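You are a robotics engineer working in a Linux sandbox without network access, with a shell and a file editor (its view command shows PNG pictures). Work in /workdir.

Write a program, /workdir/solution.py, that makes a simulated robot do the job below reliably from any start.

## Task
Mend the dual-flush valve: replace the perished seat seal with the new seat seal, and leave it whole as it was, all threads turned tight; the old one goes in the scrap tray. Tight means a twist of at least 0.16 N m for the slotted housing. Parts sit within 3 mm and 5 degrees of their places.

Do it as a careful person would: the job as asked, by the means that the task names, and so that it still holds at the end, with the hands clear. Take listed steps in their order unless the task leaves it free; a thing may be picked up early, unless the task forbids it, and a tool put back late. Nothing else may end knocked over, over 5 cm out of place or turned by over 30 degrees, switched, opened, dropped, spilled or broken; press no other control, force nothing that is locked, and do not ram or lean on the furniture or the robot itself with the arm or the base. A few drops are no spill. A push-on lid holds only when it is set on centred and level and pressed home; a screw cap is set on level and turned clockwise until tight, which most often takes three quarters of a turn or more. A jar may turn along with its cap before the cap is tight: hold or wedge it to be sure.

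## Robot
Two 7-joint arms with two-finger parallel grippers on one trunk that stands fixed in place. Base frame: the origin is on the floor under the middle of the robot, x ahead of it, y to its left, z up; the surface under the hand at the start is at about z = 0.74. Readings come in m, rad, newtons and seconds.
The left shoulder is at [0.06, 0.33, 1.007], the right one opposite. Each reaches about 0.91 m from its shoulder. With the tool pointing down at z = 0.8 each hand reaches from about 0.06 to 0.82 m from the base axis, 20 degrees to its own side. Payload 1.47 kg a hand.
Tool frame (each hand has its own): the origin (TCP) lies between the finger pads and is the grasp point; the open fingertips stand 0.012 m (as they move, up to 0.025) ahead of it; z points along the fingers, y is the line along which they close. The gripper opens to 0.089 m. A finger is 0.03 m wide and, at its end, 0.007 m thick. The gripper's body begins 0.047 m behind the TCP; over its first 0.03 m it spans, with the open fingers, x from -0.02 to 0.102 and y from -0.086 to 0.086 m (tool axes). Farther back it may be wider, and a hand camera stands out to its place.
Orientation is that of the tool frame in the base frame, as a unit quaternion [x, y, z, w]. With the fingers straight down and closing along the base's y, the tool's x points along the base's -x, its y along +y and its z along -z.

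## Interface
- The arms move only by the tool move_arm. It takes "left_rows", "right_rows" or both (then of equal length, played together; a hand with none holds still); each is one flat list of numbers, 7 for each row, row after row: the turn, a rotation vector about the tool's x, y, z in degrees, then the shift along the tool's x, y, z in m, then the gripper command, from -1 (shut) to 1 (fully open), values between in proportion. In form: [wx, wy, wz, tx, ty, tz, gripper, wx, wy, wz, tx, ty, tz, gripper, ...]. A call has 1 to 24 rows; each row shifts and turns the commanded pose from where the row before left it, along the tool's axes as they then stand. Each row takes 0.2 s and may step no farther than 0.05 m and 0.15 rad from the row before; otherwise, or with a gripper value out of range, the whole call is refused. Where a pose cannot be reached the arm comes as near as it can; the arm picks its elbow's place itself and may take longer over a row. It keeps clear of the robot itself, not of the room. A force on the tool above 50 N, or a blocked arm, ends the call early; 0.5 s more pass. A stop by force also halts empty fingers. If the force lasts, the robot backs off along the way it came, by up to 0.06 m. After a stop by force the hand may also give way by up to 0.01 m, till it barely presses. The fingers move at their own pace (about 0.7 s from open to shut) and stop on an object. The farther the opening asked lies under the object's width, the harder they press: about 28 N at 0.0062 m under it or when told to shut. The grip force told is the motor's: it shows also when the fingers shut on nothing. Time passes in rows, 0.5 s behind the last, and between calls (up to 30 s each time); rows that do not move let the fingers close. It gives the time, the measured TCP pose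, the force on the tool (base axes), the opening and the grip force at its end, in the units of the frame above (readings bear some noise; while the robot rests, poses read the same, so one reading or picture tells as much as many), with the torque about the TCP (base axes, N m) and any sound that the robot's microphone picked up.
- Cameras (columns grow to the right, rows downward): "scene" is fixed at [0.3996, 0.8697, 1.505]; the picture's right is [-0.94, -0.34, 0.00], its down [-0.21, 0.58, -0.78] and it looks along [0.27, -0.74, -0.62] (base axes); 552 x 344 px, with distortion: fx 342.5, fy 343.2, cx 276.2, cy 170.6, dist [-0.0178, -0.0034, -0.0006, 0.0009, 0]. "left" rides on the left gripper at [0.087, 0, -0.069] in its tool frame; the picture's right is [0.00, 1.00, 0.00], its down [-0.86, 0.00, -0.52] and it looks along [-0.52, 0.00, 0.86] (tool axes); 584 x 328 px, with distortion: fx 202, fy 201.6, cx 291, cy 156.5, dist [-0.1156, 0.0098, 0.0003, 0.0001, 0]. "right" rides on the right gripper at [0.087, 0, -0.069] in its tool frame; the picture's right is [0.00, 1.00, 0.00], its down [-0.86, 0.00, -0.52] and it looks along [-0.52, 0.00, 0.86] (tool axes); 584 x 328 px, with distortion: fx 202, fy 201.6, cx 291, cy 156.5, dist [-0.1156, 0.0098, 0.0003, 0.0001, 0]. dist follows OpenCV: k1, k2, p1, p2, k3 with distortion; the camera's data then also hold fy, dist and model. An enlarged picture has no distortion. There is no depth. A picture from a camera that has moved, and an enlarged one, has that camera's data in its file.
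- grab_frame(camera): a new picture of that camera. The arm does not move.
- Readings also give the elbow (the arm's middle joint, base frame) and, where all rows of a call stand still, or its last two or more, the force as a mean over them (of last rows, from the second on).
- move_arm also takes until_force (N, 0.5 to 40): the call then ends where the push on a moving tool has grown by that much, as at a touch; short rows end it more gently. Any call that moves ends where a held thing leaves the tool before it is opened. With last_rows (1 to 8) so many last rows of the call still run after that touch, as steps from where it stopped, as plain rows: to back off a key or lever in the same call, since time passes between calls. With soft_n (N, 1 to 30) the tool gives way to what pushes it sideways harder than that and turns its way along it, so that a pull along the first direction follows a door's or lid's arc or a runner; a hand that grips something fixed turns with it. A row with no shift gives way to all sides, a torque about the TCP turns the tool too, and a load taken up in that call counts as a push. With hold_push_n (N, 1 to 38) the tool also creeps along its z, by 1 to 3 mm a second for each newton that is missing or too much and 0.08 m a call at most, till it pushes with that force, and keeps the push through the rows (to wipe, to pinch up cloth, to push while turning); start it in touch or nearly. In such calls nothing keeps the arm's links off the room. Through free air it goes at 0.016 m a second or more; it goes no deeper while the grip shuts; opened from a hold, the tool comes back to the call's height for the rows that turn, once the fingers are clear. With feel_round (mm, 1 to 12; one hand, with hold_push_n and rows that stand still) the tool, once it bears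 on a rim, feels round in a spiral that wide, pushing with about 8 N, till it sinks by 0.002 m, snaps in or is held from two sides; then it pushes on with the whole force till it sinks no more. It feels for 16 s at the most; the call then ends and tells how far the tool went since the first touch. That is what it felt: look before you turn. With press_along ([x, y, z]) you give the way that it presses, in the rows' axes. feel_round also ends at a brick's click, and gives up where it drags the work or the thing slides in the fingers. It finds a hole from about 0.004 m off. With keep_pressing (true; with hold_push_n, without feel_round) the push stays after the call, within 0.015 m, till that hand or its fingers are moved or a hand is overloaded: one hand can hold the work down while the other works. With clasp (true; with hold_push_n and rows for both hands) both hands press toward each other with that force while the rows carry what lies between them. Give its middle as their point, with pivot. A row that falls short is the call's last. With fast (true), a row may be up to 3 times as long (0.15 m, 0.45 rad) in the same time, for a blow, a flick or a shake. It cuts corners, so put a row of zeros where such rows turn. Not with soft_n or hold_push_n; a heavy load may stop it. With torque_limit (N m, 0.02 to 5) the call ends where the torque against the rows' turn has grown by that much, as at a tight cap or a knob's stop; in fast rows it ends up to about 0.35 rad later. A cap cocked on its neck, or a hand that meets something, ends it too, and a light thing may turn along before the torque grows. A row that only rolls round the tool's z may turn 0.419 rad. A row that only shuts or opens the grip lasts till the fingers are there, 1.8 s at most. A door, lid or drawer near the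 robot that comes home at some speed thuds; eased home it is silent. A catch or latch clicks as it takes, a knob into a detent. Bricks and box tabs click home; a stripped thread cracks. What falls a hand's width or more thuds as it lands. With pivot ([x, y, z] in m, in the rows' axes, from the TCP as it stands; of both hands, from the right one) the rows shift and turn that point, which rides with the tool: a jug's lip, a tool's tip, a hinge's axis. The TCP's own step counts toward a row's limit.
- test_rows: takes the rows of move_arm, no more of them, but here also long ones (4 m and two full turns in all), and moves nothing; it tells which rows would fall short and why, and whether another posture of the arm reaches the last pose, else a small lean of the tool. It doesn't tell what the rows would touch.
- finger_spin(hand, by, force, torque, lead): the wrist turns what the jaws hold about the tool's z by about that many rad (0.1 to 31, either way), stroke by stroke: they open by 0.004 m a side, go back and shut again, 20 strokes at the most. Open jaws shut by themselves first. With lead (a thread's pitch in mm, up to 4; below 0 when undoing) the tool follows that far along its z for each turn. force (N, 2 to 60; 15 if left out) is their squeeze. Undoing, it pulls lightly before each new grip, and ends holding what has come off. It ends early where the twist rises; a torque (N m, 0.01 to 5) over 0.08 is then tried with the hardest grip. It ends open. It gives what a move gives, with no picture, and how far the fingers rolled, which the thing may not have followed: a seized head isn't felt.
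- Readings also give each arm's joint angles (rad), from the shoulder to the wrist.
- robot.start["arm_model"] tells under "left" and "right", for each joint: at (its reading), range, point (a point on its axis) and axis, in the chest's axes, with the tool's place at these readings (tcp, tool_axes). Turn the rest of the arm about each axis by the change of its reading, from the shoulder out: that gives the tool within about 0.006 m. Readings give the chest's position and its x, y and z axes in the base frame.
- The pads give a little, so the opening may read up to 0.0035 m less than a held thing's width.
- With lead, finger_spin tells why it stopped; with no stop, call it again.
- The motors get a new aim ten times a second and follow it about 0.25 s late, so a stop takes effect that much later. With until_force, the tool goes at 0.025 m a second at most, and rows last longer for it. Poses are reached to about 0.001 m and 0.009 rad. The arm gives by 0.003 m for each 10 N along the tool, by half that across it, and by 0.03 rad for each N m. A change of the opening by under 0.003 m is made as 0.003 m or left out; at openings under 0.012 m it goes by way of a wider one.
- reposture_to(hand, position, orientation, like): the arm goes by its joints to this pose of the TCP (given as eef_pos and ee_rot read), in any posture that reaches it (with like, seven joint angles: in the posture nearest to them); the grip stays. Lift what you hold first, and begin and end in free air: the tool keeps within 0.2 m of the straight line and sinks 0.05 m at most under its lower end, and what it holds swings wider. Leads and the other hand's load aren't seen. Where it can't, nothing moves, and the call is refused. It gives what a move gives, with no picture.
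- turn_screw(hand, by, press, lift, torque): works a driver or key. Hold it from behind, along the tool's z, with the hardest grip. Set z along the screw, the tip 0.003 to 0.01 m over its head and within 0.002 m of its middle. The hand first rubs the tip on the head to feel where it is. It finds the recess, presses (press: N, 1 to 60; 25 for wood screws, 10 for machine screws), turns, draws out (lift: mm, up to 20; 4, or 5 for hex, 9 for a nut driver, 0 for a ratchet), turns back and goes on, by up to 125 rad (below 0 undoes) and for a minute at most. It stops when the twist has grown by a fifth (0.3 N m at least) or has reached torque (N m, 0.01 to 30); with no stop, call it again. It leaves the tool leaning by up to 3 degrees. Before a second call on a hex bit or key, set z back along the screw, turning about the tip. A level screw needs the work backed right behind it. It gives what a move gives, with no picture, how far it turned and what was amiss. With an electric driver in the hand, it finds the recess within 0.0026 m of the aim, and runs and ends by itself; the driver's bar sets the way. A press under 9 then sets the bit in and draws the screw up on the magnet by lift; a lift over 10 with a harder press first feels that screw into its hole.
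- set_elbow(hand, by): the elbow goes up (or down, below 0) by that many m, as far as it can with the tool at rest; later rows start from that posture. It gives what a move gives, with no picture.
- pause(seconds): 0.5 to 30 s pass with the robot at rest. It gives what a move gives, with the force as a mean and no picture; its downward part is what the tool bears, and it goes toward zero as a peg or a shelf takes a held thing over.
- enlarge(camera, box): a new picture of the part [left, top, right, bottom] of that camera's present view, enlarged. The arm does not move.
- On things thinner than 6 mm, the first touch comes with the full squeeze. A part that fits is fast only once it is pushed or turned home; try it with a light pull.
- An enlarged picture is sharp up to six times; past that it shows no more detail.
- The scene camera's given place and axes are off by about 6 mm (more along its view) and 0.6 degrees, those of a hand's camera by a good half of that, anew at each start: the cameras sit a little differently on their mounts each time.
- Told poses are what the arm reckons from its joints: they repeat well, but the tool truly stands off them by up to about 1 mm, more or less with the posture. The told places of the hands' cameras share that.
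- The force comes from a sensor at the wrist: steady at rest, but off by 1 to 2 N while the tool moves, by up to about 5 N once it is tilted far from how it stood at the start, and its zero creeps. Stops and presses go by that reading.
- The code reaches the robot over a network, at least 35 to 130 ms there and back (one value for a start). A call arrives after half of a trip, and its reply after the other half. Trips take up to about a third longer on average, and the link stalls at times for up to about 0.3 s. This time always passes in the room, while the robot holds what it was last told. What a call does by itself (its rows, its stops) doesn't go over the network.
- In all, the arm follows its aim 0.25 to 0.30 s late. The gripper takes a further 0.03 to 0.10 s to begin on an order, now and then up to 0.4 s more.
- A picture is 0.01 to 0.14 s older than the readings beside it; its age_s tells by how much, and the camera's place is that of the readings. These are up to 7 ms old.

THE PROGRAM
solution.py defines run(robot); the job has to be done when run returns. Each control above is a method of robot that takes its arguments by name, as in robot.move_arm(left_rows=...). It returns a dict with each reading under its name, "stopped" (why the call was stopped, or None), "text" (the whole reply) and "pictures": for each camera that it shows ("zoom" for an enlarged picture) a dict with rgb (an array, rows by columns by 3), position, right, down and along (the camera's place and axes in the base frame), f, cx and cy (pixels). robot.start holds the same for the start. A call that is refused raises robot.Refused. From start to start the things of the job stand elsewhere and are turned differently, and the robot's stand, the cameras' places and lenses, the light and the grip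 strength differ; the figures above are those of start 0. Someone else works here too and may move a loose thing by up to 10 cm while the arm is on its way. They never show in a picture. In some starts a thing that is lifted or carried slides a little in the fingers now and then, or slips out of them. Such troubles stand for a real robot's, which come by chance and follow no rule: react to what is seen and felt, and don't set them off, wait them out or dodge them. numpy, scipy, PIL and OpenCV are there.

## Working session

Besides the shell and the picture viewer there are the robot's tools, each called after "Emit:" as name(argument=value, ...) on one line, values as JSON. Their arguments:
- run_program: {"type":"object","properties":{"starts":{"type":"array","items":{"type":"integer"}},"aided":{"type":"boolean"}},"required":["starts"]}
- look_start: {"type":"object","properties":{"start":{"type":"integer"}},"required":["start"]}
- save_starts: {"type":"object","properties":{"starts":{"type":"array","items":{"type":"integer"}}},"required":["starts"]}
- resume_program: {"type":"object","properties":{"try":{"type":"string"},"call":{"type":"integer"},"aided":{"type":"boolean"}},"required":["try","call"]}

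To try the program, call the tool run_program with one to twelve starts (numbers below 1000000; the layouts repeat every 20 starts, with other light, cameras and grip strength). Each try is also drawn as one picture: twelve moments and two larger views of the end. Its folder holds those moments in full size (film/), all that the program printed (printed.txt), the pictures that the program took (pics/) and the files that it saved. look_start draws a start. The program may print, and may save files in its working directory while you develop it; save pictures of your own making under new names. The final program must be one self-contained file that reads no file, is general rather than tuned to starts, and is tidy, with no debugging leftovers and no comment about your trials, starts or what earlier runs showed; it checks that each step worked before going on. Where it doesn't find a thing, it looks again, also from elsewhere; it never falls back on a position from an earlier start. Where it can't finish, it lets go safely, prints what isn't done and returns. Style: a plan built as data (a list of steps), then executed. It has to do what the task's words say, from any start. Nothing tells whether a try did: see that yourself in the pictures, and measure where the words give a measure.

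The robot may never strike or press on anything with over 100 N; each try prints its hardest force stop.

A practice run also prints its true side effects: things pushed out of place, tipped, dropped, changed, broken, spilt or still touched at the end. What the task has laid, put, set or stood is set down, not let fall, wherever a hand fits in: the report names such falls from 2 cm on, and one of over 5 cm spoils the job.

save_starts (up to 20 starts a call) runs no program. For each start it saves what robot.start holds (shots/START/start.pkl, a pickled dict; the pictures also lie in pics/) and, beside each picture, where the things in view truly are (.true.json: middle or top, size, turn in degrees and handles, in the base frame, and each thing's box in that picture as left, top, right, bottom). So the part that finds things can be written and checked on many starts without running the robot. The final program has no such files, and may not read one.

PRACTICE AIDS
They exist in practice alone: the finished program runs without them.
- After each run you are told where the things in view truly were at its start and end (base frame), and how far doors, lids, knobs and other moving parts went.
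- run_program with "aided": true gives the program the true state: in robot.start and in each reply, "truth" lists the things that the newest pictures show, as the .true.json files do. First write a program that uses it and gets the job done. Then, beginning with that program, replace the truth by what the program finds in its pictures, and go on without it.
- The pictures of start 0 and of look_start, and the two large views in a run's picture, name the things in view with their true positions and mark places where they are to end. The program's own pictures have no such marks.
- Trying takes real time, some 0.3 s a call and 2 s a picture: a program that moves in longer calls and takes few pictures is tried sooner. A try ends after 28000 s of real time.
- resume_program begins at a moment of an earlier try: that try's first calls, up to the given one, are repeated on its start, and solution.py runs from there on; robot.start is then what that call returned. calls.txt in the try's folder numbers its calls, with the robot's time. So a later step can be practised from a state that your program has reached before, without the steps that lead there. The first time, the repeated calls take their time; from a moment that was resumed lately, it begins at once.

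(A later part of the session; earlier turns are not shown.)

```bash
cd /workdir && sed -n 420,900p dev/p2.py
```

```text
                    yield arm.look()

    # -------- keeping clear

    def floor(self, points):
        """The height of what things rest on at these places."""
        return self.table + (PLATE * (self.plate.beside(points) < 0) if self.plate else 0.0)

    def was_bare(self, points):
        """Whether one of the first views showed the bare table at these places."""
        spots = [(view, view.project(at_height(points, self.table))) for view in self.first_views]
        return np.any([view.shows(uv) & (sample(view.tint("table"), uv) > 0.5) for view, uv in spots], 0)

    def blocks(self, but=None):
        tube = Fix(self.tube)
        blocks = [self.plate, Block(tube, 0.057, self.table + 0.073),
                  Block(tube, 0.03 if HOUSING in self.on_tube else 0.012, self.tube[2]),
                  Block(self.tray, 0.004, self.table + 0.036, 0.063, hollow=True),
                  Block(self.board, 0.083, self.table + 0.006), Block(self.board, 0.02, self.table + PEDESTAL)]
        for part, fix in self.lying.items():
            if part is not but:
                middle, length = part.shape.middle(fix), part.shape.height * math.sin(math.radians(fix.tilt))
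                top = middle[2] + part.shape.sole(-fix.axis)
                blocks.append(Block(Fix(middle), math.hypot(part.shape.radius, length / 2), top))
        return blocks

    def choose(self, part, positions, axes, costs, floor):
        """Go above the best of these poses round a part, by room, reach and their own costs; gives its number."""
        blocks = [block for block in self.blocks(part) if block.top > floor + 0.003]
        room = clearance(self.arm.balls(part.opening, positions, axes), blocks)
        cramp = np.where(room < -0.012, np.inf, 10 * np.maximum(0.002 - room, 0) - np.minimum(room, 0.02))
        loaded = self.above(positions) + (0.0 if self.held else max(part.pinch, 0.0)) * UP
        costs = costs + cramp + self.arm.effort(loaded, axes)
        for _ in range(16):
            repeats = sum(np.sum(axes * spent, (1, 2)) > 2.94 for spent in self.spent)
            best = int(np.argmin(costs + 0.02 * repeats))
            if costs[best] == np.inf:
                break
            self.spent.append(axes[best])
            if self.arrive(positions[best], axes[best]):
                return best
            costs[best] = np.inf
        self.balked = None if self.held else self.arm
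        raise Mishap(f"the hand can't get at the place of the {part.name}")

    def free_spots(self, part):
        """Bare places on the table, and their costs: least for those near the valve that are in the way of nothing."""
        arm, blocks = self.arm, self.blocks(part)
        spots = at_height(self.tube, self.table) + lattice((-0.32, -0.08, 0.02), (-0.46, 0.46, 0.02), (0, 0, 1))
        spots = spots[np.abs(apart(spots, arm.shoulder) - 0.6) < 0.14]
        spots = spots[self.was_bare(spots[:, None] + lattice(*[(-0.06, 0.06, 0.02)] * 2, (0, 0, 1))).mean(-1) > 0.9]
        if not len(spots):
            raise Mishap("no bare place on the table is to be seen")

        def hand_at(part, bases, back=0.0):
            axes = arm.facing(bases, LEAN)
            grasp = pinch_place(part, Fix(np.zeros(3)), tool_axes(0, LEAN), -1.0) - [back, 0, 0]
            return arm.balls(part.opening, bases + axes @ (grasp @ tool_axes(0, LEAN)), axes)

        seat = self.tube + OLD_SEAL.seat * UP
        visits = np.concatenate([hand_at(other, fix.base) for other, fix in self.lying.items() if other is not part]
                                + [hand_at(OLD_SEAL, self.tray.base)]
                                + [hand_at(OLD_SEAL, seat, back) for back in (0.0, 0.06)])
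        beside = apart(spots[:, None], visits[:, :3]) - part.shape.radius
        rooms = np.array([clearance(hand_at(part, spots), blocks),
                          np.min(np.maximum(beside, visits[:, 2] - self.table - part.shape.height) - visits[:, 3], -1),
                          np.min([block.beside(spots) for block in blocks], 0) - part.shape.radius - 0.035])
        wanted = 0.08 if part is HOUSING else 0.04
        cramp = 4 * np.maximum(wanted - rooms, 0) + 40 * np.maximum(0.015 - rooms, 0)
        return spots, apart(spots, self.tube) + cramp.sum(0)

    # -------- finding things

    def bench_grid(self, z, around=None, radius=0.14, step=0.003):
        if around is None:
            return lattice((0.15, 0.95, 0.004), (-0.85, 0.85, 0.004), (z, z, 1))
        return at_height(around, z) + lattice((-radius, radius, step), (-radius, radius, step), (0, 0, 1))

    def footings(self, part, *region):
        """Places in a region of the bench on which a part may rest."""
        grid = self.bench_grid(self.table, *region)
        grid = at_height(grid, self.floor(grid))
        if self.tube is not None:
            grid = grid[apart(grid, self.tube) > 0.04]
        return np.concatenate([grid, at_height(grid, self.table + PEDESTAL)]) if part is NEW_SEAL else grid

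    def spot_valve(self, view):
        """The tube's top, from a blue cap with a yellow collar under it; None if the view has none."""
        tops = self.bench_grid(self.table + TUBE_HEIGHT)
        collars = tops + (COLLAR.seat + 0.01) * UP + COLLAR.shape.radius * unit((view.eye - tops) * [1, 1, 0])
        yellow = cv2.dilate(view.tint(COLLAR.colour), np.ones((5, 5)))
        tops = tops[sample(yellow, view.project(collars)) > 0.5]
        found = len(tops) and match(view, CAP.shape, CAP.colour, tops + CAP.seat * UP, slack=0.004)
        return found.base - CAP.seat * UP if found and found.quality > 0.55 else None

    def spot_plate(self, view):
        """The stand's plate, turned so that the bare table shows beyond its edges and not within them."""
        place, bare = at_height(self.tube, self.table + PLATE), view.tint("table")
        edge = lattice((1, 1, 1), (-0.9, 0.9, 0.1), (0, 0, 1))
        edges = np.concatenate(edge @ turned(np.arange(0, 360, 90)))

        def contrast(axes):
            outer, inner = (sample(bare, view.project(place + half * edges @ axes.T)) for half in (0.093, 0.075))
            return np.mean(outer - inner)

        return Block(Fix(place, max(turned(np.arange(0, 90, 2)), key=contrast)), 0.002, place[2], 0.08)

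    def spot_tray(self, view, around=None):
        """Where the scrap tray stands; None if the view doesn't show it whole."""
        found = match(view, TRAY, "red", self.bench_grid(self.table, around, 0.16, 0.006), slack=0.02)
        points = self.bench_grid(self.table + TRAY.height / 2, found.base, 0.13, 0.002)
        red = (sample(view.tint("red"), view.project(points)) > 0.5).astype(np.uint8).reshape(131, 131)
        count, labels = cv2.connectedComponents(cv2.morphologyEx(red, cv2.MORPH_CLOSE, np.ones((3, 3))))
        if found.quality < 0.6 or count < 2:
            return None
        tray = points[labels.ravel() == 1 + np.bincount(labels.ravel())[1:].argmax(), :2]
        middle, sides, yaw = cv2.minAreaRect((tray * 1000).astype(np.float32))
        return Fix(np.append(np.divide(middle, 1000), self.table), turned(yaw)) if 105 < min(sides) < 175 else None

    def spot_part(self, view, part, around=None, ruled_out=()):
        """Where a part lies on the bench, roughly; None if the view doesn't show it."""
        footings = self.footings(part, around)
        if self.tube is not None:       # the clutter round the work has patches of every colour
            on_fittings = apart(footings[:, None], [self.tube, self.tray.base, self.board.base]).min(-1) < 0.12
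            footings = footings[self.was_bare(footings) | on_fittings]
        for place in ruled_out:
            footings = footings[apart(footings, place) > 0.025]
        for other, fix in self.lying.items():
            if other is not part:
                footings = footings[apart(footings, other.shape.middle(fix)) > other.shape.radius]
        if not len(footings):
            return None
        found = guesses(view, part, footings, part.ends, 0.003)
        if found[0].quality < 0.85:
            found += guesses(view, part, footings, part.tilted([90], 20), 0.003)
        return best_of(found, 0.5)

    def examine(self, part, rough):
        """Make out from above how a part lies, its quality telling for edges and colour both; None if it doesn't."""
        arm, middle, size = self.arm, part.shape.middle(rough), max(part.shape.radius, part.shape.height / 2)
        ahead, aside, _ = (middle - arm.position) @ level_axes(arm.axes)
        if not -0.1 < ahead < 0.3 or abs(aside) > 0.15:
            self.hover(middle)
        view, footings = arm.look(middle, 0.02 + 1.3 * size), self.footings(part, middle, 0.01 + 0.3 * size, 0.002)
        found = make_out(view, part, footings, self.lying[part])
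        if not found:
            return None
        likeness = found.quality * guess_at(view, part, part.shape.footing(found)[None], found.axes, 0.002).quality
        slant = unit(view.eye - middle) @ found.axis
        if part.one_way and abs(slant) < 0.3:       # seen side on, its ends look alike
            self.hover(middle + math.copysign(0.2, slant * arm.axes[:, 1] @ found.axis) * arm.axes[:, 1])
            view = arm.look(middle, 0.02 + 1.3 * size)
            either = best_pose(view, part.bored, [found, part.flipped(found)], [], self.lying[part])
            found = either if either.quality > 0.6 else found
        return Fix(found.base, found.axes, likeness)

    def sightings(self, part, last):
        """Whatever looks like a part, first round its last place and then all over the bench."""
        ruled_out = []
        for number, view in enumerate(self.views_from([self.overlook(last, 0.14)], last)):
            for _ in range(3):
                rough = self.spot_part(view, part, None if number else last, ruled_out)
                if not rough:
                    break
                ruled_out.append(part.shape.middle(rough))
                found = self.examine(part, rough)
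                if found:
                    yield found

    def first_seen(self, spot, views, what):
        for view in views:
            found = spot(view)
            if found is not None:
                return found
        raise Mishap(f"the {what} is nowhere to be seen")

    def views_from(self, first_views, around):
        yield from first_views
        yield from self.lookouts(around)

    def find_tray(self):
        views = self.views_from([self.overlook(self.tray.base)], self.tray.base)
        self.tray = self.first_seen(self.spot_tray, views, "scrap tray")

    def find_lying(self, part, goal):
        """Search until something is surely the part, or else take the likeliest thing on the bench for it."""
        last, best, best_trust = part.shape.footing(self.lying[part]), None, 0.4
        self.use_best_for(last, goal)
        self.arm.opening = FULL_GAP
        for found in self.sightings(part, last):
            middle = part.shape.middle(found)
            misses = sum(apart(middle, place) < 0.04 for place in self.misses)
            trust = found.quality + 0.3 * (apart(middle, last) < 0.12) + 0.25 * self.was_bare(middle) - 0.2 * misses
            if trust > best_trust:
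                best, best_trust = found, trust
            if trust > 0.82:
                break
        if not best:
            self.misses = []
            raise Mishap(f"the {part.name} is nowhere to be seen")
        self.lying[part] = best

    def measure(self, part, rough):
        """Where exactly a part lies that is close before the hand; None if it isn't there."""
        middle = part.shape.middle(rough)
        view = self.arm.look(middle, 0.028 + 0.6 * part.shape.height)
        ends = part.ends if part is DISC or not rough.on_end else [np.eye(3)]
        footings = self.footings(part, middle, 0.016, 0.002)
        poses = guesses(view, part, footings, [rough.axes @ end for end in ends], 0.002)
        shape = part.shape if rough.on_end else part.bored
        found = best_pose(view, shape, [] if part.leans(rough) else poses, poses, rough)
        return found if found.quality > 0.5 else None

    def measure_on_tube(self, part):
        """Where a part sits on the tube, seen from the hand's place before it; None if it isn't there."""
        seat, frame, span = self.tube + part.seat * UP, level_axes(self.arm.axes), part.shape.height + 0.008
        view = self.arm.look(seat + span / 2 * UP, 0.03 + span / 2)
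        grid = seat + lattice((0, 0, 1), (-0.002, 0.002, 0.001), (-0.003, 0.008, 0.001)) @ frame.T
        guess = match(view, part.shape, None if part.grey else part.colour, grid, frame, 0.0015)
        centred = Fix(at_height(seat, guess.base[2]), frame)
        found = best_fit(view, part.shape, guess, [0.001, 0.0015, 0.003], [3, 3, 0], centred)
        return found if guess.quality > 0.4 and found.quality > 0.5 else None

    def gauge(self):
        """Measure how the held part has slid and tipped in the fingers; gives the picture if that could be seen."""
        arm, part, expected = self.arm, self.held, self.held_fix()
        view = arm.look(expected.base + (part.shape.height / 2 - 0.008) * UP, 0.028 + 0.45 * part.shape.height)
        shape = Squashed(part.shape, min(arm.gap / part.width, 1.0)) if part.rubber else part.shape
        play = ([0.001, 0.0004, 0.006], [4, 5, 0]) if part.rubber else ([0.0018, 0.0004, 0.006], [0.5, 5, 0])
        pivot, best = arm.position + 0.015 * arm.axes[:, 2], Fix(expected.base)
        for tip in (0, -8, 8, -16, 16):
            turn = spin(math.radians(tip) * arm.axes[:, 1])
            prior = Fix(pivot + turn @ (expected.base - pivot), turn @ expected.axes)
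            grid = prior.base + lattice((0, 0, 1), (0, 0, 1), (-0.016, 0.010, 0.0005))
            guess = match(view, shape, None if part.grey else part.colour, grid, prior.axes, 0.0012)
            found = best_fit(view, shape, guess, *play, prior)
            if guess.quality > 0.25 and found.quality > best.quality + (0.1 if tip else 0.0):
                best = found
            if best.quality > 0.7:
                break
        if not self.holding():
            raise Mishap(f"the {part.name} has left the fingers")
        if best.quality < 0.35:
            return None
        self.hold = Fix(arm.axes.T @ (best.base - arm.position), arm.axes.T @ best.axes, best.quality)
        return view

    # -------- taking and leaving parts

    def holding(self):
        return self.arm.pressing and (self.held.rubber or abs(self.arm.gap - self.held_width) < 0.0025)

    def held_fix(self):
        return Fix(self.arm.position + self.arm.axes @ self.hold.base, self.arm.axes @ self.hold.axes)

    def close_on(self, part, fix):
        """Shut the fingers on a part, which centres it and lines it up between them."""
        arm, was_on_tube = self.arm, self.on_tube.pop(part, None) is not None
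        axis, middle = fix.axis @ arm.axes, (part.shape.middle(fix) - arm.position) @ arm.axes * [1, 0, 1]
        kept, side = ([0, 1, 0], [1, 0, 0]) if abs(axis[1]) > 0.7 else ([1, 0, 1], [0, 1, 0])
        axis = unit(axis * kept)
        self.hold = Fix(middle - part.shape.height / 2 * axis, np.column_stack([np.cross(side, axis), side, axis]))
        arm.set_opening(part.grip)
        self.held, self.held_width = part, arm.gap
        widths = [part.width] if was_on_tube else [part.width, 2 * part.shape.radius, part.shape.height]
        yields = part.rubber and not was_on_tube
        if not (arm.pressing and (yields or any(abs(arm.gap - width) < 0.003 for width in widths))):
            self.lying[part] = Fix(at_height(fix.base, self.table))
            self.misses.append(fix.base)
            self.let_go()
            raise Mishap(f"the fingers missed the {part.name}")
        self.lying.pop(part, None)
        self.spent, self.misses, self.balked = [], [], None

    def let_go(self, opening=None):
        self.arm.set_opening(opening or self.held.opening)
        self.held = None

    def stand_before_valve(self, part, level):
        """Bring the open hand to a little before where it would pinch a part on the tube; gives that place."""
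        arm = self.arm
        axes = arm.facing(self.tube, LEAN)
        position = pinch_place(part, Fix(self.tube + level * UP), axes)
        before = position - 0.06 * level_axes(axes)[:, 0]
        arm.opening = part.opening
        if apart(arm.position, before) > 0.01 or np.trace(axes.T @ arm.axes) < 2.99:
            self.travel(before, axes)
        self.descend(before)
        return position

    def pull_off(self, part):
        """Pinch a part on the tube and lift it over the tube's top."""
        arm, level = self.arm, self.on_tube[part]
        arm.creep(self.stand_before_valve(part, level))
        self.close_on(part, Fix(self.tube + level * UP))
        if arm.feel(0.014 * UP, 25 if part is CAP else 14, 0.004):
            self.let_go()
            self.on_tube[part] = level
            arm.shift(-0.06 * arm.ahead, 0.015)
            if part is HOUSING:
                self.screwed = 120
                self.unscrew()
            raise Mishap(f"the {part.name} doesn't come off")
        if part.rubber:     # it goes soft as it leaves the tube, and would drop back if that took long
            arm.shift(0.249 * UP, SWIFT)
        else:
            arm.shift((self.tube[2] + 0.018 - self.held_fix().base[2]) * UP, 0.012)
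        self.gauge()
        if self.held_fix().base[2] < self.tube[2] + 0.008:
            arm.shift(0.012 * UP, 0.012)

    def grasps(self, part, fix):
        """Ways to pinch a lying part: the cost, the tool's axes, and the part's pose with its future top up."""
        poses, found = [fix], []
        if not (part.one_way or fix.on_end):
            poses.append(part.flipped(fix))
        along = math.degrees(math.atan2(fix.axis[1], fix.axis[0])) + np.arange(0, 360, 15)
        for lean in LEANS:
            for axes in self.arm.facing(fix.base, lean, SWINGS) if fix.on_end else tool_axes(along, lean):
                askew = abs(axes[:, 1] @ fix.axis)
                if askew < 0.3 or askew > 0.99 and part.shape.height < 0.06 and not part.rubber:
                    for pose in poses:
                        cost = 0.03 * askew + 0.0008 * landing(part, axes.T @ pose.axis)[1]
                        found.append((cost + (0.0 if lean == LEAN and pose.tilt < 16 else 0.05), axes, pose))
        return found

    def pick_up(self, part):
        """Pinch a part that lies on the bench and lift it; True if it is held upright in the usual way."""
        arm, footing = self.arm, part.shape.footing(self.lying[part])
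        floor = min(footing[2], self.floor(footing) + 0.005)
        costs, all_axes, poses = zip(*self.grasps(part, self.lying[part]))
        positions = np.array([pinch_place(part, pose, axes, floor) for pose, axes in zip(poses, all_axes)])
        arm.opening = part.opening
        best = self.choose(part, positions, np.array(all_axes), np.array(costs), footing[2])
        axes, pose = all_axes[best], poses[best]
        away = standoff(part, pose, axes)
        self.descend(positions[best] + away)
        found = self.measure(part, pose)
        if not found:
            self.misses.append(footing)
            self.lying[part] = Fix(footing)
            raise Mishap(f"the {part.name} isn't where it seemed to be")
        footing = part.shape.footing(found)
        position = pinch_place(part, found, axes, min(footing[2], self.floor(footing) + 0.005))
        arm.creep(position + min(away[2], arm.position[2] - position[2]) * UP)
        arm.creep(position + 0.005 * UP, 4)
        if arm.feel(position - arm.position, 3, SLOW):
            arm.shift(0.001 * UP)
        self.close_on(part, found)
        arm.shift((0.049 if part.rubber else 0.03) * UP, SWIFT if part.rubber else 0.006)
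        usual = found.tilt < 16 and np.allclose(axes[2], tool_axes(0, LEAN)[2])
        if usual:
            self.gauge()
        return usual

    def take(self, part, goal):
        """End with a part held in the usual way by an arm that reaches the goal, righting it or handing it on first."""
        for _ in range(6):
            if self.held:
                usual = False
            elif part in self.on_tube:
                self.use_best_for(self.tube, goal)
                self.pull_off(part)
                usual = True
            else:
                self.find_lying(part, goal)
                self.use_best_for(self.lying[part].base, goal)
                usual = self.pick_up(part)
            if usual and self.arm.strain(goal) < REACH:
                return
            self.set_down()
        raise Mishap(f"the {part.name} won't stand upright")

    def lay(self, places, costs, lean, opening):
        """Bring the held part down on the best of these places until it rests, let go and draw back."""
        arm, part, level = self.arm, self.held, tool_axes(0, lean)
        footing = part.shape.footing(Fix(level @ self.hold.base, level @ self.hold.axes))
        footing[2] = min(footing[2], lowest_corner(level, arm.gap))
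        swings = np.tile(SWINGS, len(places))
        places, costs = np.repeat(places, len(SWINGS), 0), np.repeat(costs, len(SWINGS))
        all_axes = arm.facing(places, lean, swings)
        positions = places - all_axes @ (footing @ level)
        # A part laid on its side is best taken again if its top doesn't point away from the arm.
        costs = costs + 0.05 * np.maximum(np.sum((all_axes @ self.hold.axis) * arm.towards(places), -1) - 0.2, 0)
        position = positions[self.choose(part, positions, all_axes, costs, places[0, 2])]
        self.descend(position + 0.018 * UP)
        for _ in range(3):
            arm.feel((position[2] - 0.008 - arm.position[2]) * UP, 2.5, SLOW)
            if arm.position[2] < position[2] + 0.005:
                break
        self.lying[part], self.spent = self.held_fix(), []
        self.let_go(opening)
        arm.creep(arm.position + standoff(part, self.lying[part], arm.axes))

    def set_down(self):
        """Put the held part on a free spot of the table, upright if the hand can turn it that far."""
        spots, costs = self.free_spots(self.held)
        self.lay(spots, 0.1 * costs, landing(self.held, self.hold.axis)[0], self.held.opening)

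    def slip_on(self):
        """Lower the held part over the tube to its seat and leave it there."""
        arm, part = self.arm, self.held
        axes = arm.facing(self.tube, LEAN)
        over = self.tube + 0.014 * UP - axes @ self.hold.base
        self.travel(over, axes)
        arm.creep(over)
        view, tube = self.gauge(), Fix(self.tube, level_axes(axes))
        if view is None or self.held_fix().tilt > (14 if part.rubber else 4):
            raise Mishap(f"the {part.name} doesn't sit right in the fingers")
        if part is not HOUSING:
            grid = self.tube + lattice((0, 0, 1), (-0.01, 0.01, 0.001), (-0.003, 0.003, 0.001)) @ tube.axes.T
            seen = fit(view, TUBE, match(view, TUBE, None, grid, tube.axes, 0.001), [0.001, 0.004, 0.002], prior=tube)
            tube = seen if seen.quality > 0.7 else tube
        if apart(tube.base, self.tube) > 0.004:
            raise Mishap("the valve has shifted")
        if part.shape.height > 0.03:    # a tall part has to be plumb
            arm.move((arm.position, spin(np.cross(self.held_fix().axis, UP)) @ arm.axes))
        self.find_mouth(tube.base)
        self.slide_down(tube.base[2] + part.seat)
        if part is CAP:
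            self.snap_on()
        else:
            arm.feel((tube.base[2] + part.seat - 0.005 - self.held_fix().base[2]) * UP, 10 if part.rubber else 5, 0.002)
        self.on_tube[part] = part.seat
        self.let_go()
        arm.shift(0.003 * UP)
        arm.shift(-0.06 * arm.ahead, 0.015)

    def find_mouth(self, top):
        """Ease the held part's bore over the tube's top, trying nearer and farther, which the camera judges worst."""
        arm, part = self.arm, self.held
        over = top + (0.003 - (part.shape.height - 0.004 if part is HOUSING else 0.0)) * UP
        for ahead in (0.0, 0.002, -0.002, 0.004, -0.004):
            for _ in range(2):
                arm.creep(arm.position + over + ahead * arm.ahead - self.held_fix().base, pace=SLOW)
            arm.feel(-0.008 * UP, 5, 0.001)
            if self.held_fix().base[2] < over[2] - 0.0055:
                return
        raise Mishap(f"the {part.name} doesn't go over the tube")

    def slide_down(self, seat):
        """Lower the held part to this height, giving way to whatever pushes it sideways."""
        arm, part = self.arm, self.held
        unloaded, stalls = arm.read("contact_force"), 0
        snug = seat + (0.009 if part is CAP or part.rubber else 0.003)
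        while arm.feel((snug - self.held_fix().base[2]) * UP, 5, 0.003) and self.held_fix().base[2] > snug:
            push = (arm.read("contact_force") - unloaded) * [1, 1, 0]
            stalls += 1
            if stalls > (1 if part.rubber else 8):
                raise Mishap(f"the {part.name} catches on its way down")
            arm.shift(0.0007 * push / max(np.linalg.norm(push), 0.5) + 0.0005 * UP)
            if stalls % 3 == 0:
                self.gauge()

    def snap_on(self):
        """Press the held cap home: it must be heard to snap, or else withstand a light pull."""
        arm = self.arm
        for force in (18, 25):
            arm.feel(-0.04 * UP, force, 0.002)
            if "snap" in arm.reading.get("heard", "") or arm.feel(0.008 * UP, 3, 0.001):
                return
        raise Mishap(f"the {CAP.name} doesn't snap on")

    # -------- the thread

    def straddle(self):
        """Put the open fingers round the housing from above; gives the height at which the palm meets the tube."""
        self.use(self.main)
        arm = self.arm
        axes = arm.facing(self.tube, 0)
        ahead, entry = level_axes(axes)[:, 0], self.tube - 0.037 * UP
        arm.opening, self.wound = 0.079, 0.0
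        if apart(arm.position, entry - 0.07 * ahead) > 0.03 or arm.twisted:
            self.travel(entry - 0.07 * ahead, arm.facing(self.tube, 30))
        arm.move((entry - 0.07 * ahead + 0.013 * UP, arm.facing(self.tube, 20)), (entry - 0.05 * ahead, axes))
        arm.creep(entry, 8)
        arm.opening = 0.072
        for _ in range(3):
            touched = arm.feel((self.tube[2] - 0.053 - arm.position[2]) * UP, 2.5, 0.002)
            if abs(arm.position[2] - (self.tube[2] - 0.046)) < 0.0035 and touched:
                return arm.position[2]
```

```bash
cd /workdir && sed -n 900,1170p dev/p2.py; cat dev/wrap.py
```

```text
                return arm.position[2]
        raise Mishap("the palm doesn't find the tube's top")

    def wind(self, goal, pace=20, lead=0.0, **limit):
        """Roll the wrist to this angle (degrees, clockwise from above); True if the limit ended it."""
        before, turn = self.arm.axes, goal - self.wound
        try:
            return self.arm.roll(turn, pace, lead, **limit)
        finally:
            rolled = math.degrees(math.atan2(self.arm.axes[:, 0] @ before[:, 1], self.arm.axes[:, 0] @ before[:, 0]))
            self.wound += turn / 2 + (rolled - turn / 2 + 180) % 360 - 180

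    def turn_housing(self, goal, pace=20, **limit):
        """Wind the gripped housing along its thread; True if the limit ended it."""
        before = self.wound
        try:
            return self.wind(goal, pace, THREAD_PITCH, **limit)
        finally:
            self.screwed += self.wound - before

    def grip_housing(self, angle, height):
        arm = self.arm
        arm.shift((height - arm.position[2]) * UP)
        self.wind(angle)
        arm.shift(at_height(self.tube, height) - arm.position)
        arm.set_opening(0.0)
        if abs(arm.gap - HOUSING.width) > 0.003:
            raise Mishap("the fingers missed the housing")

    def unstraddle(self):
        arm = self.arm
        arm.set_opening(0.079)
        arm.shift((self.tube[2] - 0.037 - arm.position[2]) * UP)
        self.wind(0.0)
        back = arm.position - 0.07 * arm.ahead
        arm.move((back, arm.axes), (back - 0.01 * arm.ahead + 0.02 * UP, arm.facing(self.tube, LEAN)), pace=0.015)

    def stroke_ends(self):
        """The wrist angles between which it turns the housing: anticlockwise end first."""
        return (-STROKE, 0.0) if self.main.outward > 0 else (0.0, STROKE)

    def tightening_stroke(self, height):
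        """Turn the housing clockwise as far as one grip goes; True if it came tight."""
        arm, (low, high) = self.arm, self.stroke_ends()
        self.grip_housing(low, height)
        unloaded = arm.read("ft_torque")[2]
        if self.turn_housing(high, 12, torque_limit=0.1):
            for _ in range(16):
                if abs(arm.read("ft_torque")[2] - unloaded) > TIGHT:
                    return True
                self.wind(self.wound + 2.5)
        arm.set_opening(0.072)
        return False

    # -------- the plan's actions

    def survey(self):
        for arm in self.arms:
            self.rest(arm)
        middle = np.array([0.6, 0.0, self.table])
        tube = self.first_seen(self.spot_valve, self.views_from(self.first_views, middle), "valve")
        self.main = min(self.arms, key=lambda arm: apart(arm.shoulder, tube))
        self.use(self.main)
        bench = self.overlook(at_height(tube, self.table) - [0.17, 0, 0])
        views = self.first_views = [bench, *self.first_views]
        self.tray = self.first_seen(self.spot_tray, self.views_from(views, tube), "scrap tray")
        seal = best_of([self.spot_part(view, NEW_SEAL) for view in views], 0.65) or self.first_seen(
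            lambda view: best_of([self.spot_part(view, NEW_SEAL)], 0.65), self.lookouts(tube), NEW_SEAL.name)
        self.lying[NEW_SEAL] = self.board = Fix(NEW_SEAL.shape.footing(seal))
        self.use(self.main)
        axes = self.arm.facing(tube, LEAN)
        frame = level_axes(axes)
        for back, up, doubt in ((0.09, 0.075, 0.024), (0.045, 0.015, 0.006)):
            position = pinch_place(CAP, Fix(tube + CAP.seat * UP), axes) + frame @ [-back, 0, up]
            if up > 0.05:
                self.travel(position, axes)
            self.arm.move((position, axes), pace=0.02)
            view = self.arm.look(tube - 0.02 * UP, 0.04 + doubt)
            grid = tube + CAP.seat * UP + lattice(*[(-doubt, doubt, doubt / 8)] * 3) @ frame.T
            cap = match(view, CAP.shape, CAP.colour, grid, frame, 0.0015 + doubt / 24)
            found = best_fit(view, VALVE_HEAD, Fix(cap.base - CAP.seat * UP, frame), [0.02] * 3)
            if cap.quality < 0.6 or found.quality < 0.7:
                raise Mishap("the valve's head isn't where it seemed to be")
            tube = found.base
        self.tube, self.table = tube, tube[2] - TUBE_HEIGHT
        self.plate = self.spot_plate(bench)

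    def follow_valve(self):
        """Look down on the tube's mouth, and take note if the stand has shifted."""
        self.use(self.main)
        self.arm.opening = FULL_GAP
        position = self.above(self.tube - 0.02 * self.arm.towards(self.tube))
        if CAP not in self.on_tube and self.arrive(position, self.arm.facing(self.tube, 15)):
            view, grid = self.arm.look(self.tube, 0.045), self.bench_grid(self.tube[2], self.tube, 0.03, 0.001)
            found = fit(view, TUBE_MOUTH, match(view, TUBE_MOUTH, None, grid, slack=0.001), [0.003, 0.003, 0])
            if found.quality > 0.7 and apart(found.base, self.tube) > 0.0025:
                self.plate.place.base += found.base - self.tube
                self.tube = found.base

    def park(self, part):
        """Take a part off the valve and stand it on the table."""
        self.take(part, self.tube)
        self.set_down()
        found = self.measure(part, Fix(self.lying[part].base))
        if not found:
            raise Mishap(f"the {part.name} doesn't stand where it was set down")
        self.lying[part] = found

    def unscrew(self):
        palm = self.straddle()
        low, high = self.stroke_ends()
        while self.screwed > 12:
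            self.grip_housing(high, palm + 0.002)
            self.turn_housing(high - min(self.screwed, 25), 4)
            self.turn_housing(max(low, self.wound - self.screwed))
            self.arm.set_opening(0.072)
        self.screwed = 0.0
        self.unstraddle()

    def scrap(self, part):
        """Lay a part in the scrap tray."""
        if part in self.lying and self.lies_in_tray(part):
            return
        self.take(part, self.tray.base)
        self.find_tray()
        place = self.tray.base + 0.004 * UP - 0.012 * self.arm.towards(self.tray.base)
        self.lay(place[None], np.zeros(1), 32, part.width + 0.008)
        if not self.lies_in_tray(part):
            raise Mishap(f"the {part.name} isn't seen in the scrap tray")

    def lies_in_tray(self, part):
        self.use_best_for(self.tray.base)
        self.arm.opening = FULL_GAP
        self.find_tray()
        floor = self.tray.base + 0.004 * UP + lattice(*[(-0.054, 0.054, 0.003)] * 2, (0, 0, 1)) @ self.tray.axes.T
        found = guesses(self.arm.look(self.tray.base, 0.1), part, floor, part.ends + part.tilted([90], 30), 0.003)[0]
        if found.quality > 0.35:
            self.lying[part] = found
        return found.quality > 0.35

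    def refit(self, part):
        """Put a part on the valve and see that it sits in its place."""
        self.take(part, self.tube)
        self.slip_on()
        if part is not HOUSING:
            self.check_seated(part)

    def check_seated(self, part):
        found = self.measure_on_tube(part)
        if not found:
            raise Mishap(f"the {part.name} isn't seen on the valve")
        level = found.base[2] - self.tube[2]
        rise, tilt = (0.0016, 4.2) if part.rubber else (0.0025, 5.0)
        if level > part.seat + rise or found.tilt > tilt:
            self.on_tube[part] = max(level, part.seat)
            raise Mishap(f"the {part.name} isn't down on its seat")

    def tighten(self):
        """Screw the housing on until the wrist feels it tight, and see that this took the whole thread."""
        palm = self.straddle()
        tight = any(self.tightening_stroke(palm + 0.004) for _ in range(6))
        self.unstraddle()
        if not tight:
            raise Mishap("the housing doesn't come tight")
        if self.screwed < THREAD_TURN - 180:
            self.screwed += 90
            self.unscrew()
            raise Mishap("the housing binds before it is down")

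    def stand_clear(self):
        """Take the hands clear, first lowering anything still held until it rests."""
        if self.held:
            self.arm.feel((self.table - self.arm.position[2]) * UP, 4)
            self.let_go()
        self.rise()
        self.rest(self.arm)

    # -------- after a mishap

    def give_up_hold(self):
        """Open the fingers, noting where their part is to be looked for: on the tube first, if it was near that."""
        part, base = self.held, self.held_fix().base
        if apart(base, self.tube) < 0.07 and base[2] > self.tube[2] + part.seat - 0.01:
            self.on_tube[part] = part.seat
        else:
            self.lying[part] = Fix(at_height(base, self.table))
        self.let_go()

    def regain(self):
        """End with the hand empty and up in the clear, having set down what it still held."""
        arm = self.arm
        arm.wait(1.5)
        if self.held and not self.holding():
            self.give_up_hold()
        if self.tube is not None and not self.held and apart(arm.position, self.tube) < 0.02 and arm.axes[2, 2] < -0.99:
            self.unstraddle()
        elif arm.position[2] < self.safe_height() - 0.03 and arm.feel(0.02 * UP, 15) and self.held:
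            if apart(self.held_fix().base, self.tube) < 0.01:
                self.give_up_hold()
        if not arm.reaches((self.above(arm.position) + 0.02 * UP, arm.axes)):
            arm.move((self.above(arm.position - 0.05 * arm.towards(arm.position)), arm.facing(arm.position, LEAN)))
        self.rise()
        if self.held:
            if abs(landing(self.held, self.hold.axis)[0] - LEAN) < 20 and self.held_fix().tilt < 20:
                self.gauge()
            self.set_down()
            self.rise()
        if self.tube is not None:
            self.follow_valve()


# ---------------------------------------------------------------- the plan

TRIES = 8
PLAN = [
    ("find the valve, the new seal and the scrap tray", Job.survey),
    ("take off the top cap", Job.park, CAP),
    ("take off the stop collar", Job.park, COLLAR),
    ("unscrew the housing", Job.unscrew),
    ("take off the housing", Job.park, HOUSING),
    ("take off the ballast ring", Job.park, RING),
    ("take off the float", Job.park, FLOAT),
    ("take off the lift disc", Job.park, DISC),
    ("lay the perished seal in the scrap tray", Job.scrap, OLD_SEAL),
    ("see that the valve stands where it stood", Job.follow_valve),
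    ("fit the new seal", Job.refit, NEW_SEAL),
    ("fit the lift disc", Job.refit, DISC),
    ("fit the float", Job.refit, FLOAT),
    ("fit the ballast ring", Job.refit, RING),
    ("fit the housing", Job.refit, HOUSING),
    ("screw the housing tight", Job.tighten),
    ("fit the stop collar", Job.refit, COLLAR),
    ("press on the top cap", Job.refit, CAP),
    ("take the hands clear", Job.stand_clear),
]


def attempt(job, title, action, *parts):
    """Carry out a step, trying again after a mishap; True if it was done."""
    for _ in range(TRIES):
        try:
            action(job, *parts)
            return True
        except (Mishap, job.robot.Refused) as mishap:
            print(f"Trouble while trying to {title}: {mishap}")
        for _ in range(TRIES):
            try:
                job.regain()
                break
            except (Mishap, job.robot.Refused) as mishap:
                print(f"Trouble while getting clear: {mishap}")
    return False


def run(robot):
    job = Job(robot)
    for number, step in enumerate(PLAN):
        if not attempt(job, *step):
            attempt(job, *PLAN[-1])
            print("Not done: " + "; ".join(title for title, *_ in PLAN[number:-1]))
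            return
    print("The valve is mended.")


# ---- development wrapper
import pickle, traceback, time as _time
_LOG=[]; _CALLS=[]; _T={}; _S=dict(t=0,job=None,step='')
def _mm(v): return np.round(np.asarray(v)*1e3,1).tolist()
class _Spy:
    def __init__(s,r): s.r=r; s.start=r.start; s.Refused=r.Refused; s.note(r.start)
    def note(s,rep):
        _S['seen']={t['name'] for t in rep.get('truth',[])}
        for t in rep.get('truth',[]): _T[t['name']]=t
    def __getattr__(s,n):
        f=getattr(s.r,n)
        def g(**k):
            rep=f(**k)
            if rep.get('pictures'): s.note(rep)
            if 't' in rep: _S['t']=rep['t']
            ex=[l for l in rep['text'].split('\n') if not l.startswith(('t:','left_','right_','chest','left joints','right joints','stopped in')) and 'stops so far' not in l] if n in('move_arm','reposture_to') else []
            if n=='reposture_to' or (n=='test_rows' and 'every row is in reach' not in rep['text']): ex=[n,rep['text'][:150] if n=='test_rows' else '']
            if rep.get('stopped') and 'as was asked' not in rep['stopped']: ex.append(rep['stopped'][:200])
            if ex: print(f"   ! t={_S['t']}",ex)
            _CALLS.append((n,_S['step'],{a:b for a,b in k.items() if 'rows' not in a},{a:b for a,b in rep.items() if a not in('pictures','truth')}))
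            for c,p in (rep.get('pictures') or {}).items():
                j=_S['job']; a=j.arm
                _LOG.append(dict(step=_S['step'],t=_S['t'],pic=p,truth={t['name']:t for t in rep.get('truth',[])},pose=(a.position,a.axes),mount=a.mount,gap=a.gap,call=len(_CALLS),tag=traceback.extract_stack()[-3].name))
            return rep
        return g
def _true(part):
    t=_T.get(part.name)
    if t is None or 'centre' not in t: return None,None
    return np.array(t['centre'])-part.shape.height/2*UP,t
def _rep(tag,job,part,fix):
    B,t=_true(part); F=level_axes(job.arm.axes)
    if fix is None: print(f"  {tag} {part.name[:9]} t={_S['t']} NONE true={t and (t['centre'],t['tilt'])} seen={part.name in _S['seen']}"); return
    if _LOG: _LOG[-1].setdefault('fix',[]).append((part.name,fix.base,fix.axes,fix.quality))
    print(f"  {tag} {part.name[:9]} t={_S['t']} q={fix.quality:.2f} tilt={fix.tilt:.1f}"+(f" err={_mm(F.T@(part.shape.middle(fix)-t['centre']))} T={t['tilt']} yaw={t['yaw']}"+('' if fix.on_end else f" ax={math.degrees(math.atan2(fix.axis[1],fix.axis[0])):.0f}") if B is not None else f" at={_mm(fix.base)}"))
def _hook(name,after):
    f=getattr(Job,name)
    def g(job,*a,**k):
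        r=f(job,*a,**k); after(job,r,*a); return r
    setattr(Job,name,g)
_hook('measure',lambda j,r,p,*a:_rep('near',j,p,r))
_hook('measure_on_tube',lambda j,r,p,*a:(_rep('seat',j,p,r),r and print('     level',_mm(r.base[2]-j.tube[2]-p.seat))))
_hook('examine',lambda j,r,p,*a:_rep('exam',j,p,r))
_hook('spot_part',lambda j,r,v,p,*a,**k:_rep('spot',j,p,r))
def _g(j,r):
    a=j.arm; F=level_axes(a.axes); h=j.held_fix(); h.quality=j.hold.quality; _rep('hand',j,j.held,r and h)
    print('     slide',_mm(F.T@(a.position-pinch_place(j.held,h,a.axes))*-1),'gap',a.gap,'gf',a.read('gripper_force'))
_hook('gauge',_g)
_hook('spot_tray',lambda j,r,*a:print('  tray',r is not None and 'scrap' in _T and (_mm((r.base-_T['scrap']['top'])[:2]),round((math.degrees(math.atan2(r.axes[1,0],r.axes[0,0]))-_T['scrap']['yaw']+45)%90-45))))
_hook('spot_plate',lambda j,r,*a:print('  plate',round(math.degrees(math.atan2(r.place.axes[1,0],r.place.axes[0,0])))))
_hook('lies_in_tray',lambda j,r,p:_rep('intray',j,p,j.lying[p] if r else None))
def _ch(j,r,part,P,A,costs,floor):
    a=j.arm; ax=A[r]; out=a.towards(P[r]); side=ax[:,1]
    room=clearance(a.balls(part.opening,P[r],ax),[b for b in j.blocks(part) if b.top>floor+0.003])
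    print('  choose',a.side,'lay' if j.held else 'pick','at',np.round(P[r][:2]-j.tube[:2],2),'d',round(float(apart(P[r],a.shoulder)),2),'lean',round(math.degrees(math.atan2(-ax[2,0],-ax[2,2]))),'swing',round(a.outward*math.degrees(math.atan2(-side@out,np.cross(out,side)[2]))),'room',_mm(room),'cost',round(float(costs[r]),3),'spent',len(j.spent))
_hook('choose',_ch)
_hook('close_on',lambda j,r,*a:(not j.held_fix().tilt<16) and print('  closed gap',j.arm.gap,j.arm.read('joint angles').round(2).tolist()))
_hook('slide_down',lambda j,r,seat:print('  down',_mm(j.held_fix().base[2]-seat),j.arm.read('contact_force'),'stops',sum(1 for c in _CALLS[-25:] if c[1]==_S['step'] and c[3].get('stopped'))))
_hook('straddle',lambda j,r:print('  palm',_mm(r-j.tube[2]),j.arm.read('joint angles').round(2).tolist()))
_hook('find_mouth',lambda j,r,*a:print('  entry stops',sum(1 for c in _CALLS[-15:] if c[1]==_S['step'] and c[2].get('until_force')==5 and c[3].get('stopped')),j.arm.side,j.arm is j.main))
_fit=fit
def fit(view,shape,guess,*a,**k):
    r=_fit(view,shape,guess,*a,**k)
    if (shape is TUBE or shape is TUBE_MOUTH) and 'repair stand' in _T:
        j=_S['job']; F=level_axes(j.arm.axes); print('  mouth' if shape is TUBE_MOUTH else '  tubeseen',f'g={guess.quality:.2f} q={r.quality:.2f}','shift',_mm(F.T@(r.base-j.tube)),'err',_mm(F.T@(r.base-[*_T['repair stand']['centre'][:2],0.979])))
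    return r
_un=Job.unstraddle
def _u(j): print('  unstraddle wound',round(j.wound,1),'T',j.arm.read('ft_torque'),'grips',sum(1 for c in _CALLS if c[1]==_S['step'] and 'torque_limit' in c[2])); _un(j)
Job.unstraddle=_u
_rg=Job.regain
def _r(j):
    part=j.held; a=j.arm
    if part:
        at=j.held_fix().base; j.robot.grab_frame(camera='scene'); j.robot.pause(seconds=2); j.robot.grab_frame(camera='scene'); t=_T.get(part.name)
        print('  LOSS',part.name,'t',_S['t'],'hand at',np.round(at-at_height(j.tube,j.table),3),'now',t and (np.round(np.array(t['centre'])-at_height(j.tube,j.table),3),t['tilt']),part.name in _S['seen'])
    _rg(j)
Job.regain=_r
_STATES=[]; _PARTS={p.name:p for p in (CAP,COLLAR,HOUSING,RING,FLOAT,DISC,OLD_SEAL,NEW_SEAL)}
def _enc(v,job):
    if isinstance(v,Part): return ('@part',v.name)
    if isinstance(v,Arm): return ('@arm',v.side)
    if isinstance(v,Block): return ('@block',_enc(v.place,job),v.radius,v.top,v.half,v.hollow)
    if isinstance(v,Fix): return ('@fix',v.base,v.axes,v.quality)
    if isinstance(v,View): return ('@view',v.picture,v.eye,v.axes)
    if isinstance(v,dict): return ('@dict',[(_enc(a,job),_enc(b,job)) for a,b in v.items()])
    if isinstance(v,(set,list)): return ('@'+type(v).__name__,[_enc(a,job) for a in v])
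    return v
def _dec(v,arms):
    if not(isinstance(v,tuple) and v and isinstance(v[0],str) and v[0][0]=='@'): return v
    k=v[0][1:]
    if k=='part': return _PARTS[v[1]]
    if k=='arm': return arms[v[1]]
    if k=='block': return Block(_dec(v[1],arms),*v[2:])
    if k=='fix': return Fix(*v[1:])
    if k=='view': return View(*v[1:])
    if k=='dict': return {_dec(a,arms):_dec(b,arms) for a,b in v[1]}
    return dict(set=set,list=list)[k](_dec(a,arms) for a in v[1])
def _save(job,title):
    _STATES.append(dict(title=title,call=len(_CALLS),job={k:_enc(v,job) for k,v in job.__dict__.items() if k!='robot'},arms={a.side:{k:v for k,v in a.__dict__.items() if k not in('robot','reading')} for a in job.arms}))
if '_RESUME' in globals():
    import base64,zlib
    _R=pickle.loads(zlib.decompress(base64.b64decode(_RESUME))); PLAN=PLAN[[s[0] for s in PLAN].index(_R['title']):]
    def _init(job,robot):
        arms={}
        for s,d in _R['arms'].items(): a=arms[s]=Arm.__new__(Arm); a.__dict__.update(d,robot=robot,reading=_R['reading'])
        job.__dict__.update(globals().get('_EXTRA',{})); job.__dict__.update({k:_dec(v,arms) for k,v in _R['job'].items()},robot=robot)
    Job.__init__=_init
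_attempt=attempt
def attempt(job,title,action,*parts):
    _save(job,title); _STATES[-1]['reading']={k:v for k,v in job.arm.reading.items() if k not in('pictures','truth')}
    _S['job']=job; _S['step']=title; print(f"# {title} t={_S['t']} call={len(_CALLS)}")
    r=_attempt(job,title,action,*parts)
    if action.__name__=='survey' and r and 'top cap' in _T: print('  tube err',_mm(level_axes(job.arm.axes).T@(job.tube-[*_T['top cap']['centre'][:2],0.979])),job.arm.side)
    return r
_run=run
def run(robot):
    import io,contextlib
    spy=_Spy(robot); buf=io.StringIO()
    try:
        with contextlib.redirect_stdout(buf):
            try: _run(spy)
            except Exception: print(traceback.format_exc())
    finally:
        open('dev.txt','w').write(buf.getvalue()); pickle.dump(_LOG,open('log.pkl','wb')); pickle.dump(_CALLS,open('calls.pkl','wb')); pickle.dump(_STATES,open('states.pkl','wb'))
        L=buf.getvalue().split('\n'); print('\n'.join([l[:170] for l in L if l.startswith(('Trouble','Not done','The valve')) or 'Error' in l][-8:]))
```

```bash
cd /workdir && ls; ls -d tries/* 2>/dev/null | tail -15; cat dev/ep.py; cat dev/lm.py; cat dev/calls.py; cat dev/mkr.py
```

```text
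__pycache__
dev
lay.py
m.png
m1.png
m2.png
pics
runs
shots
solution.py
start0
"""one line per drop episode"""
import sys,glob,re
for r in sorted(glob.glob(f'/workdir/runs/{sys.argv[1]}*')):
    T=open(r+'/dev.txt').read().split('\n# ')
    for i,b in enumerate(T):
        L=b.split('\n'); loss=[l for l in L if 'LOSS' in l]
        tr=[l.split(': ',1)[1] for l in L if l.startswith('Trouble') and 'on purpose' not in l]
        if not loss and not tr: continue
        t0=float(re.search(r't=([\d.]+)',L[0])[1]); t1=float(re.search(r't=([\d.]+)',T[i+1])[1]) if i+1<len(T) else 0
        m=re.search(r'now \(array\(\[(.*?)\]\), (\d+)',loss[0]) if loss else None
        short=lambda s:'miss' if 'missed' in s else 'notthere' if "isn't where" in s else 'unseen' if 'nowhere' in s else 'reach' if 'reach' in s else 'way' if "hand's way" in s else 'left' if 'left the' in s else s[-28:]
        print(r.split('_start')[1],L[0].split(' t=')[0][:26].ljust(26),int(t0),int(t1-t0),(re.sub(' +','',m[1]),int(m[2])) if m else '','FAIL' if 'Not done' in T[min(i+1,len(T)-1)] and i+2==len(T) else '',[short(s) for s in tr])
import sys; sys.path.insert(0,'/workdir/dev')
from off import *
L=load(sys.argv[1]); t0,t1=float(sys.argv[2]),float(sys.argv[3]); tags=sys.argv[4].split(',') if len(sys.argv)>4 and sys.argv[4] else None
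BY={p.name:p for p in PARTS.values()}
ims=[]
for e in L:
    if not t0<=e['t']<=t1 or (tags and e['tag'] not in tags): continue
    p,R=e['pose']; eye,ax=e['mount']; v=View(e['pic'],p+R@eye,R@ax)
    items=[(BY[n].shape,Fix(b,a)) for n,b,a,q in e.get('fix',[])]
    im=draw(v,items,1,0.8,f"{e['t']} {e['tag']} "+' '.join(f"{f[3]:.2f}" for f in e.get('fix',[])))
    ims.append(cv2.resize(im,(584,328),interpolation=cv2.INTER_AREA))
print(len(ims)); sheet(ims[:15],3 if len(ims)>4 else 2,'/workdir/m.png')
import pickle,sys,numpy as np
C=pickle.load(open(f'/workdir/runs/{sys.argv[1]}/calls.pkl','rb')); t0,t1=float(sys.argv[2]),float(sys.argv[3]); t=0
side=sys.argv[4] if len(sys.argv)>4 else 'left'
for i,(n,step,k,r) in enumerate(C):
    t=r.get('t',t)
    if t0<=t<=t1 and n!='test_rows':
        g=lambda x:r.get(side+'_'+x)
        print(i+1,n[:7],t,{a:b for a,b in k.items() if a in('until_force','torque_limit','soft_n','hold_push_n')},g('eef_pos'),'F',g('contact_force'),'Tz',g('ft_torque') and g('ft_torque')[2],'gap',g('finger_gap'),'gf',g('gripper_force'),(r.get('stopped') or '')[:70], 'H:'+str(r['heard']) if 'heard' in r else '')
import pickle,base64,zlib,sys
S=pickle.load(open(f'/workdir/runs/{sys.argv[1]}/states.pkl','rb')); s=[x for x in S if sys.argv[2] in x['title']][0]
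for a in s['arms'].values(): a['frame']=dict(a['frame'],rgb=a['frame']['rgb']*0)
R=lambda f:open('/workdir/dev/'+f).read()
open('/workdir/solution.py','w').write(R('p1.py')+R('p2.py')+'\n_RESUME=%r\n'%base64.b64encode(zlib.compress(pickle.dumps(s)))+R('wrap.py')+(R(sys.argv[3]) if len(sys.argv)>3 else ''))
print(s['title'],'call',s['call'])
```

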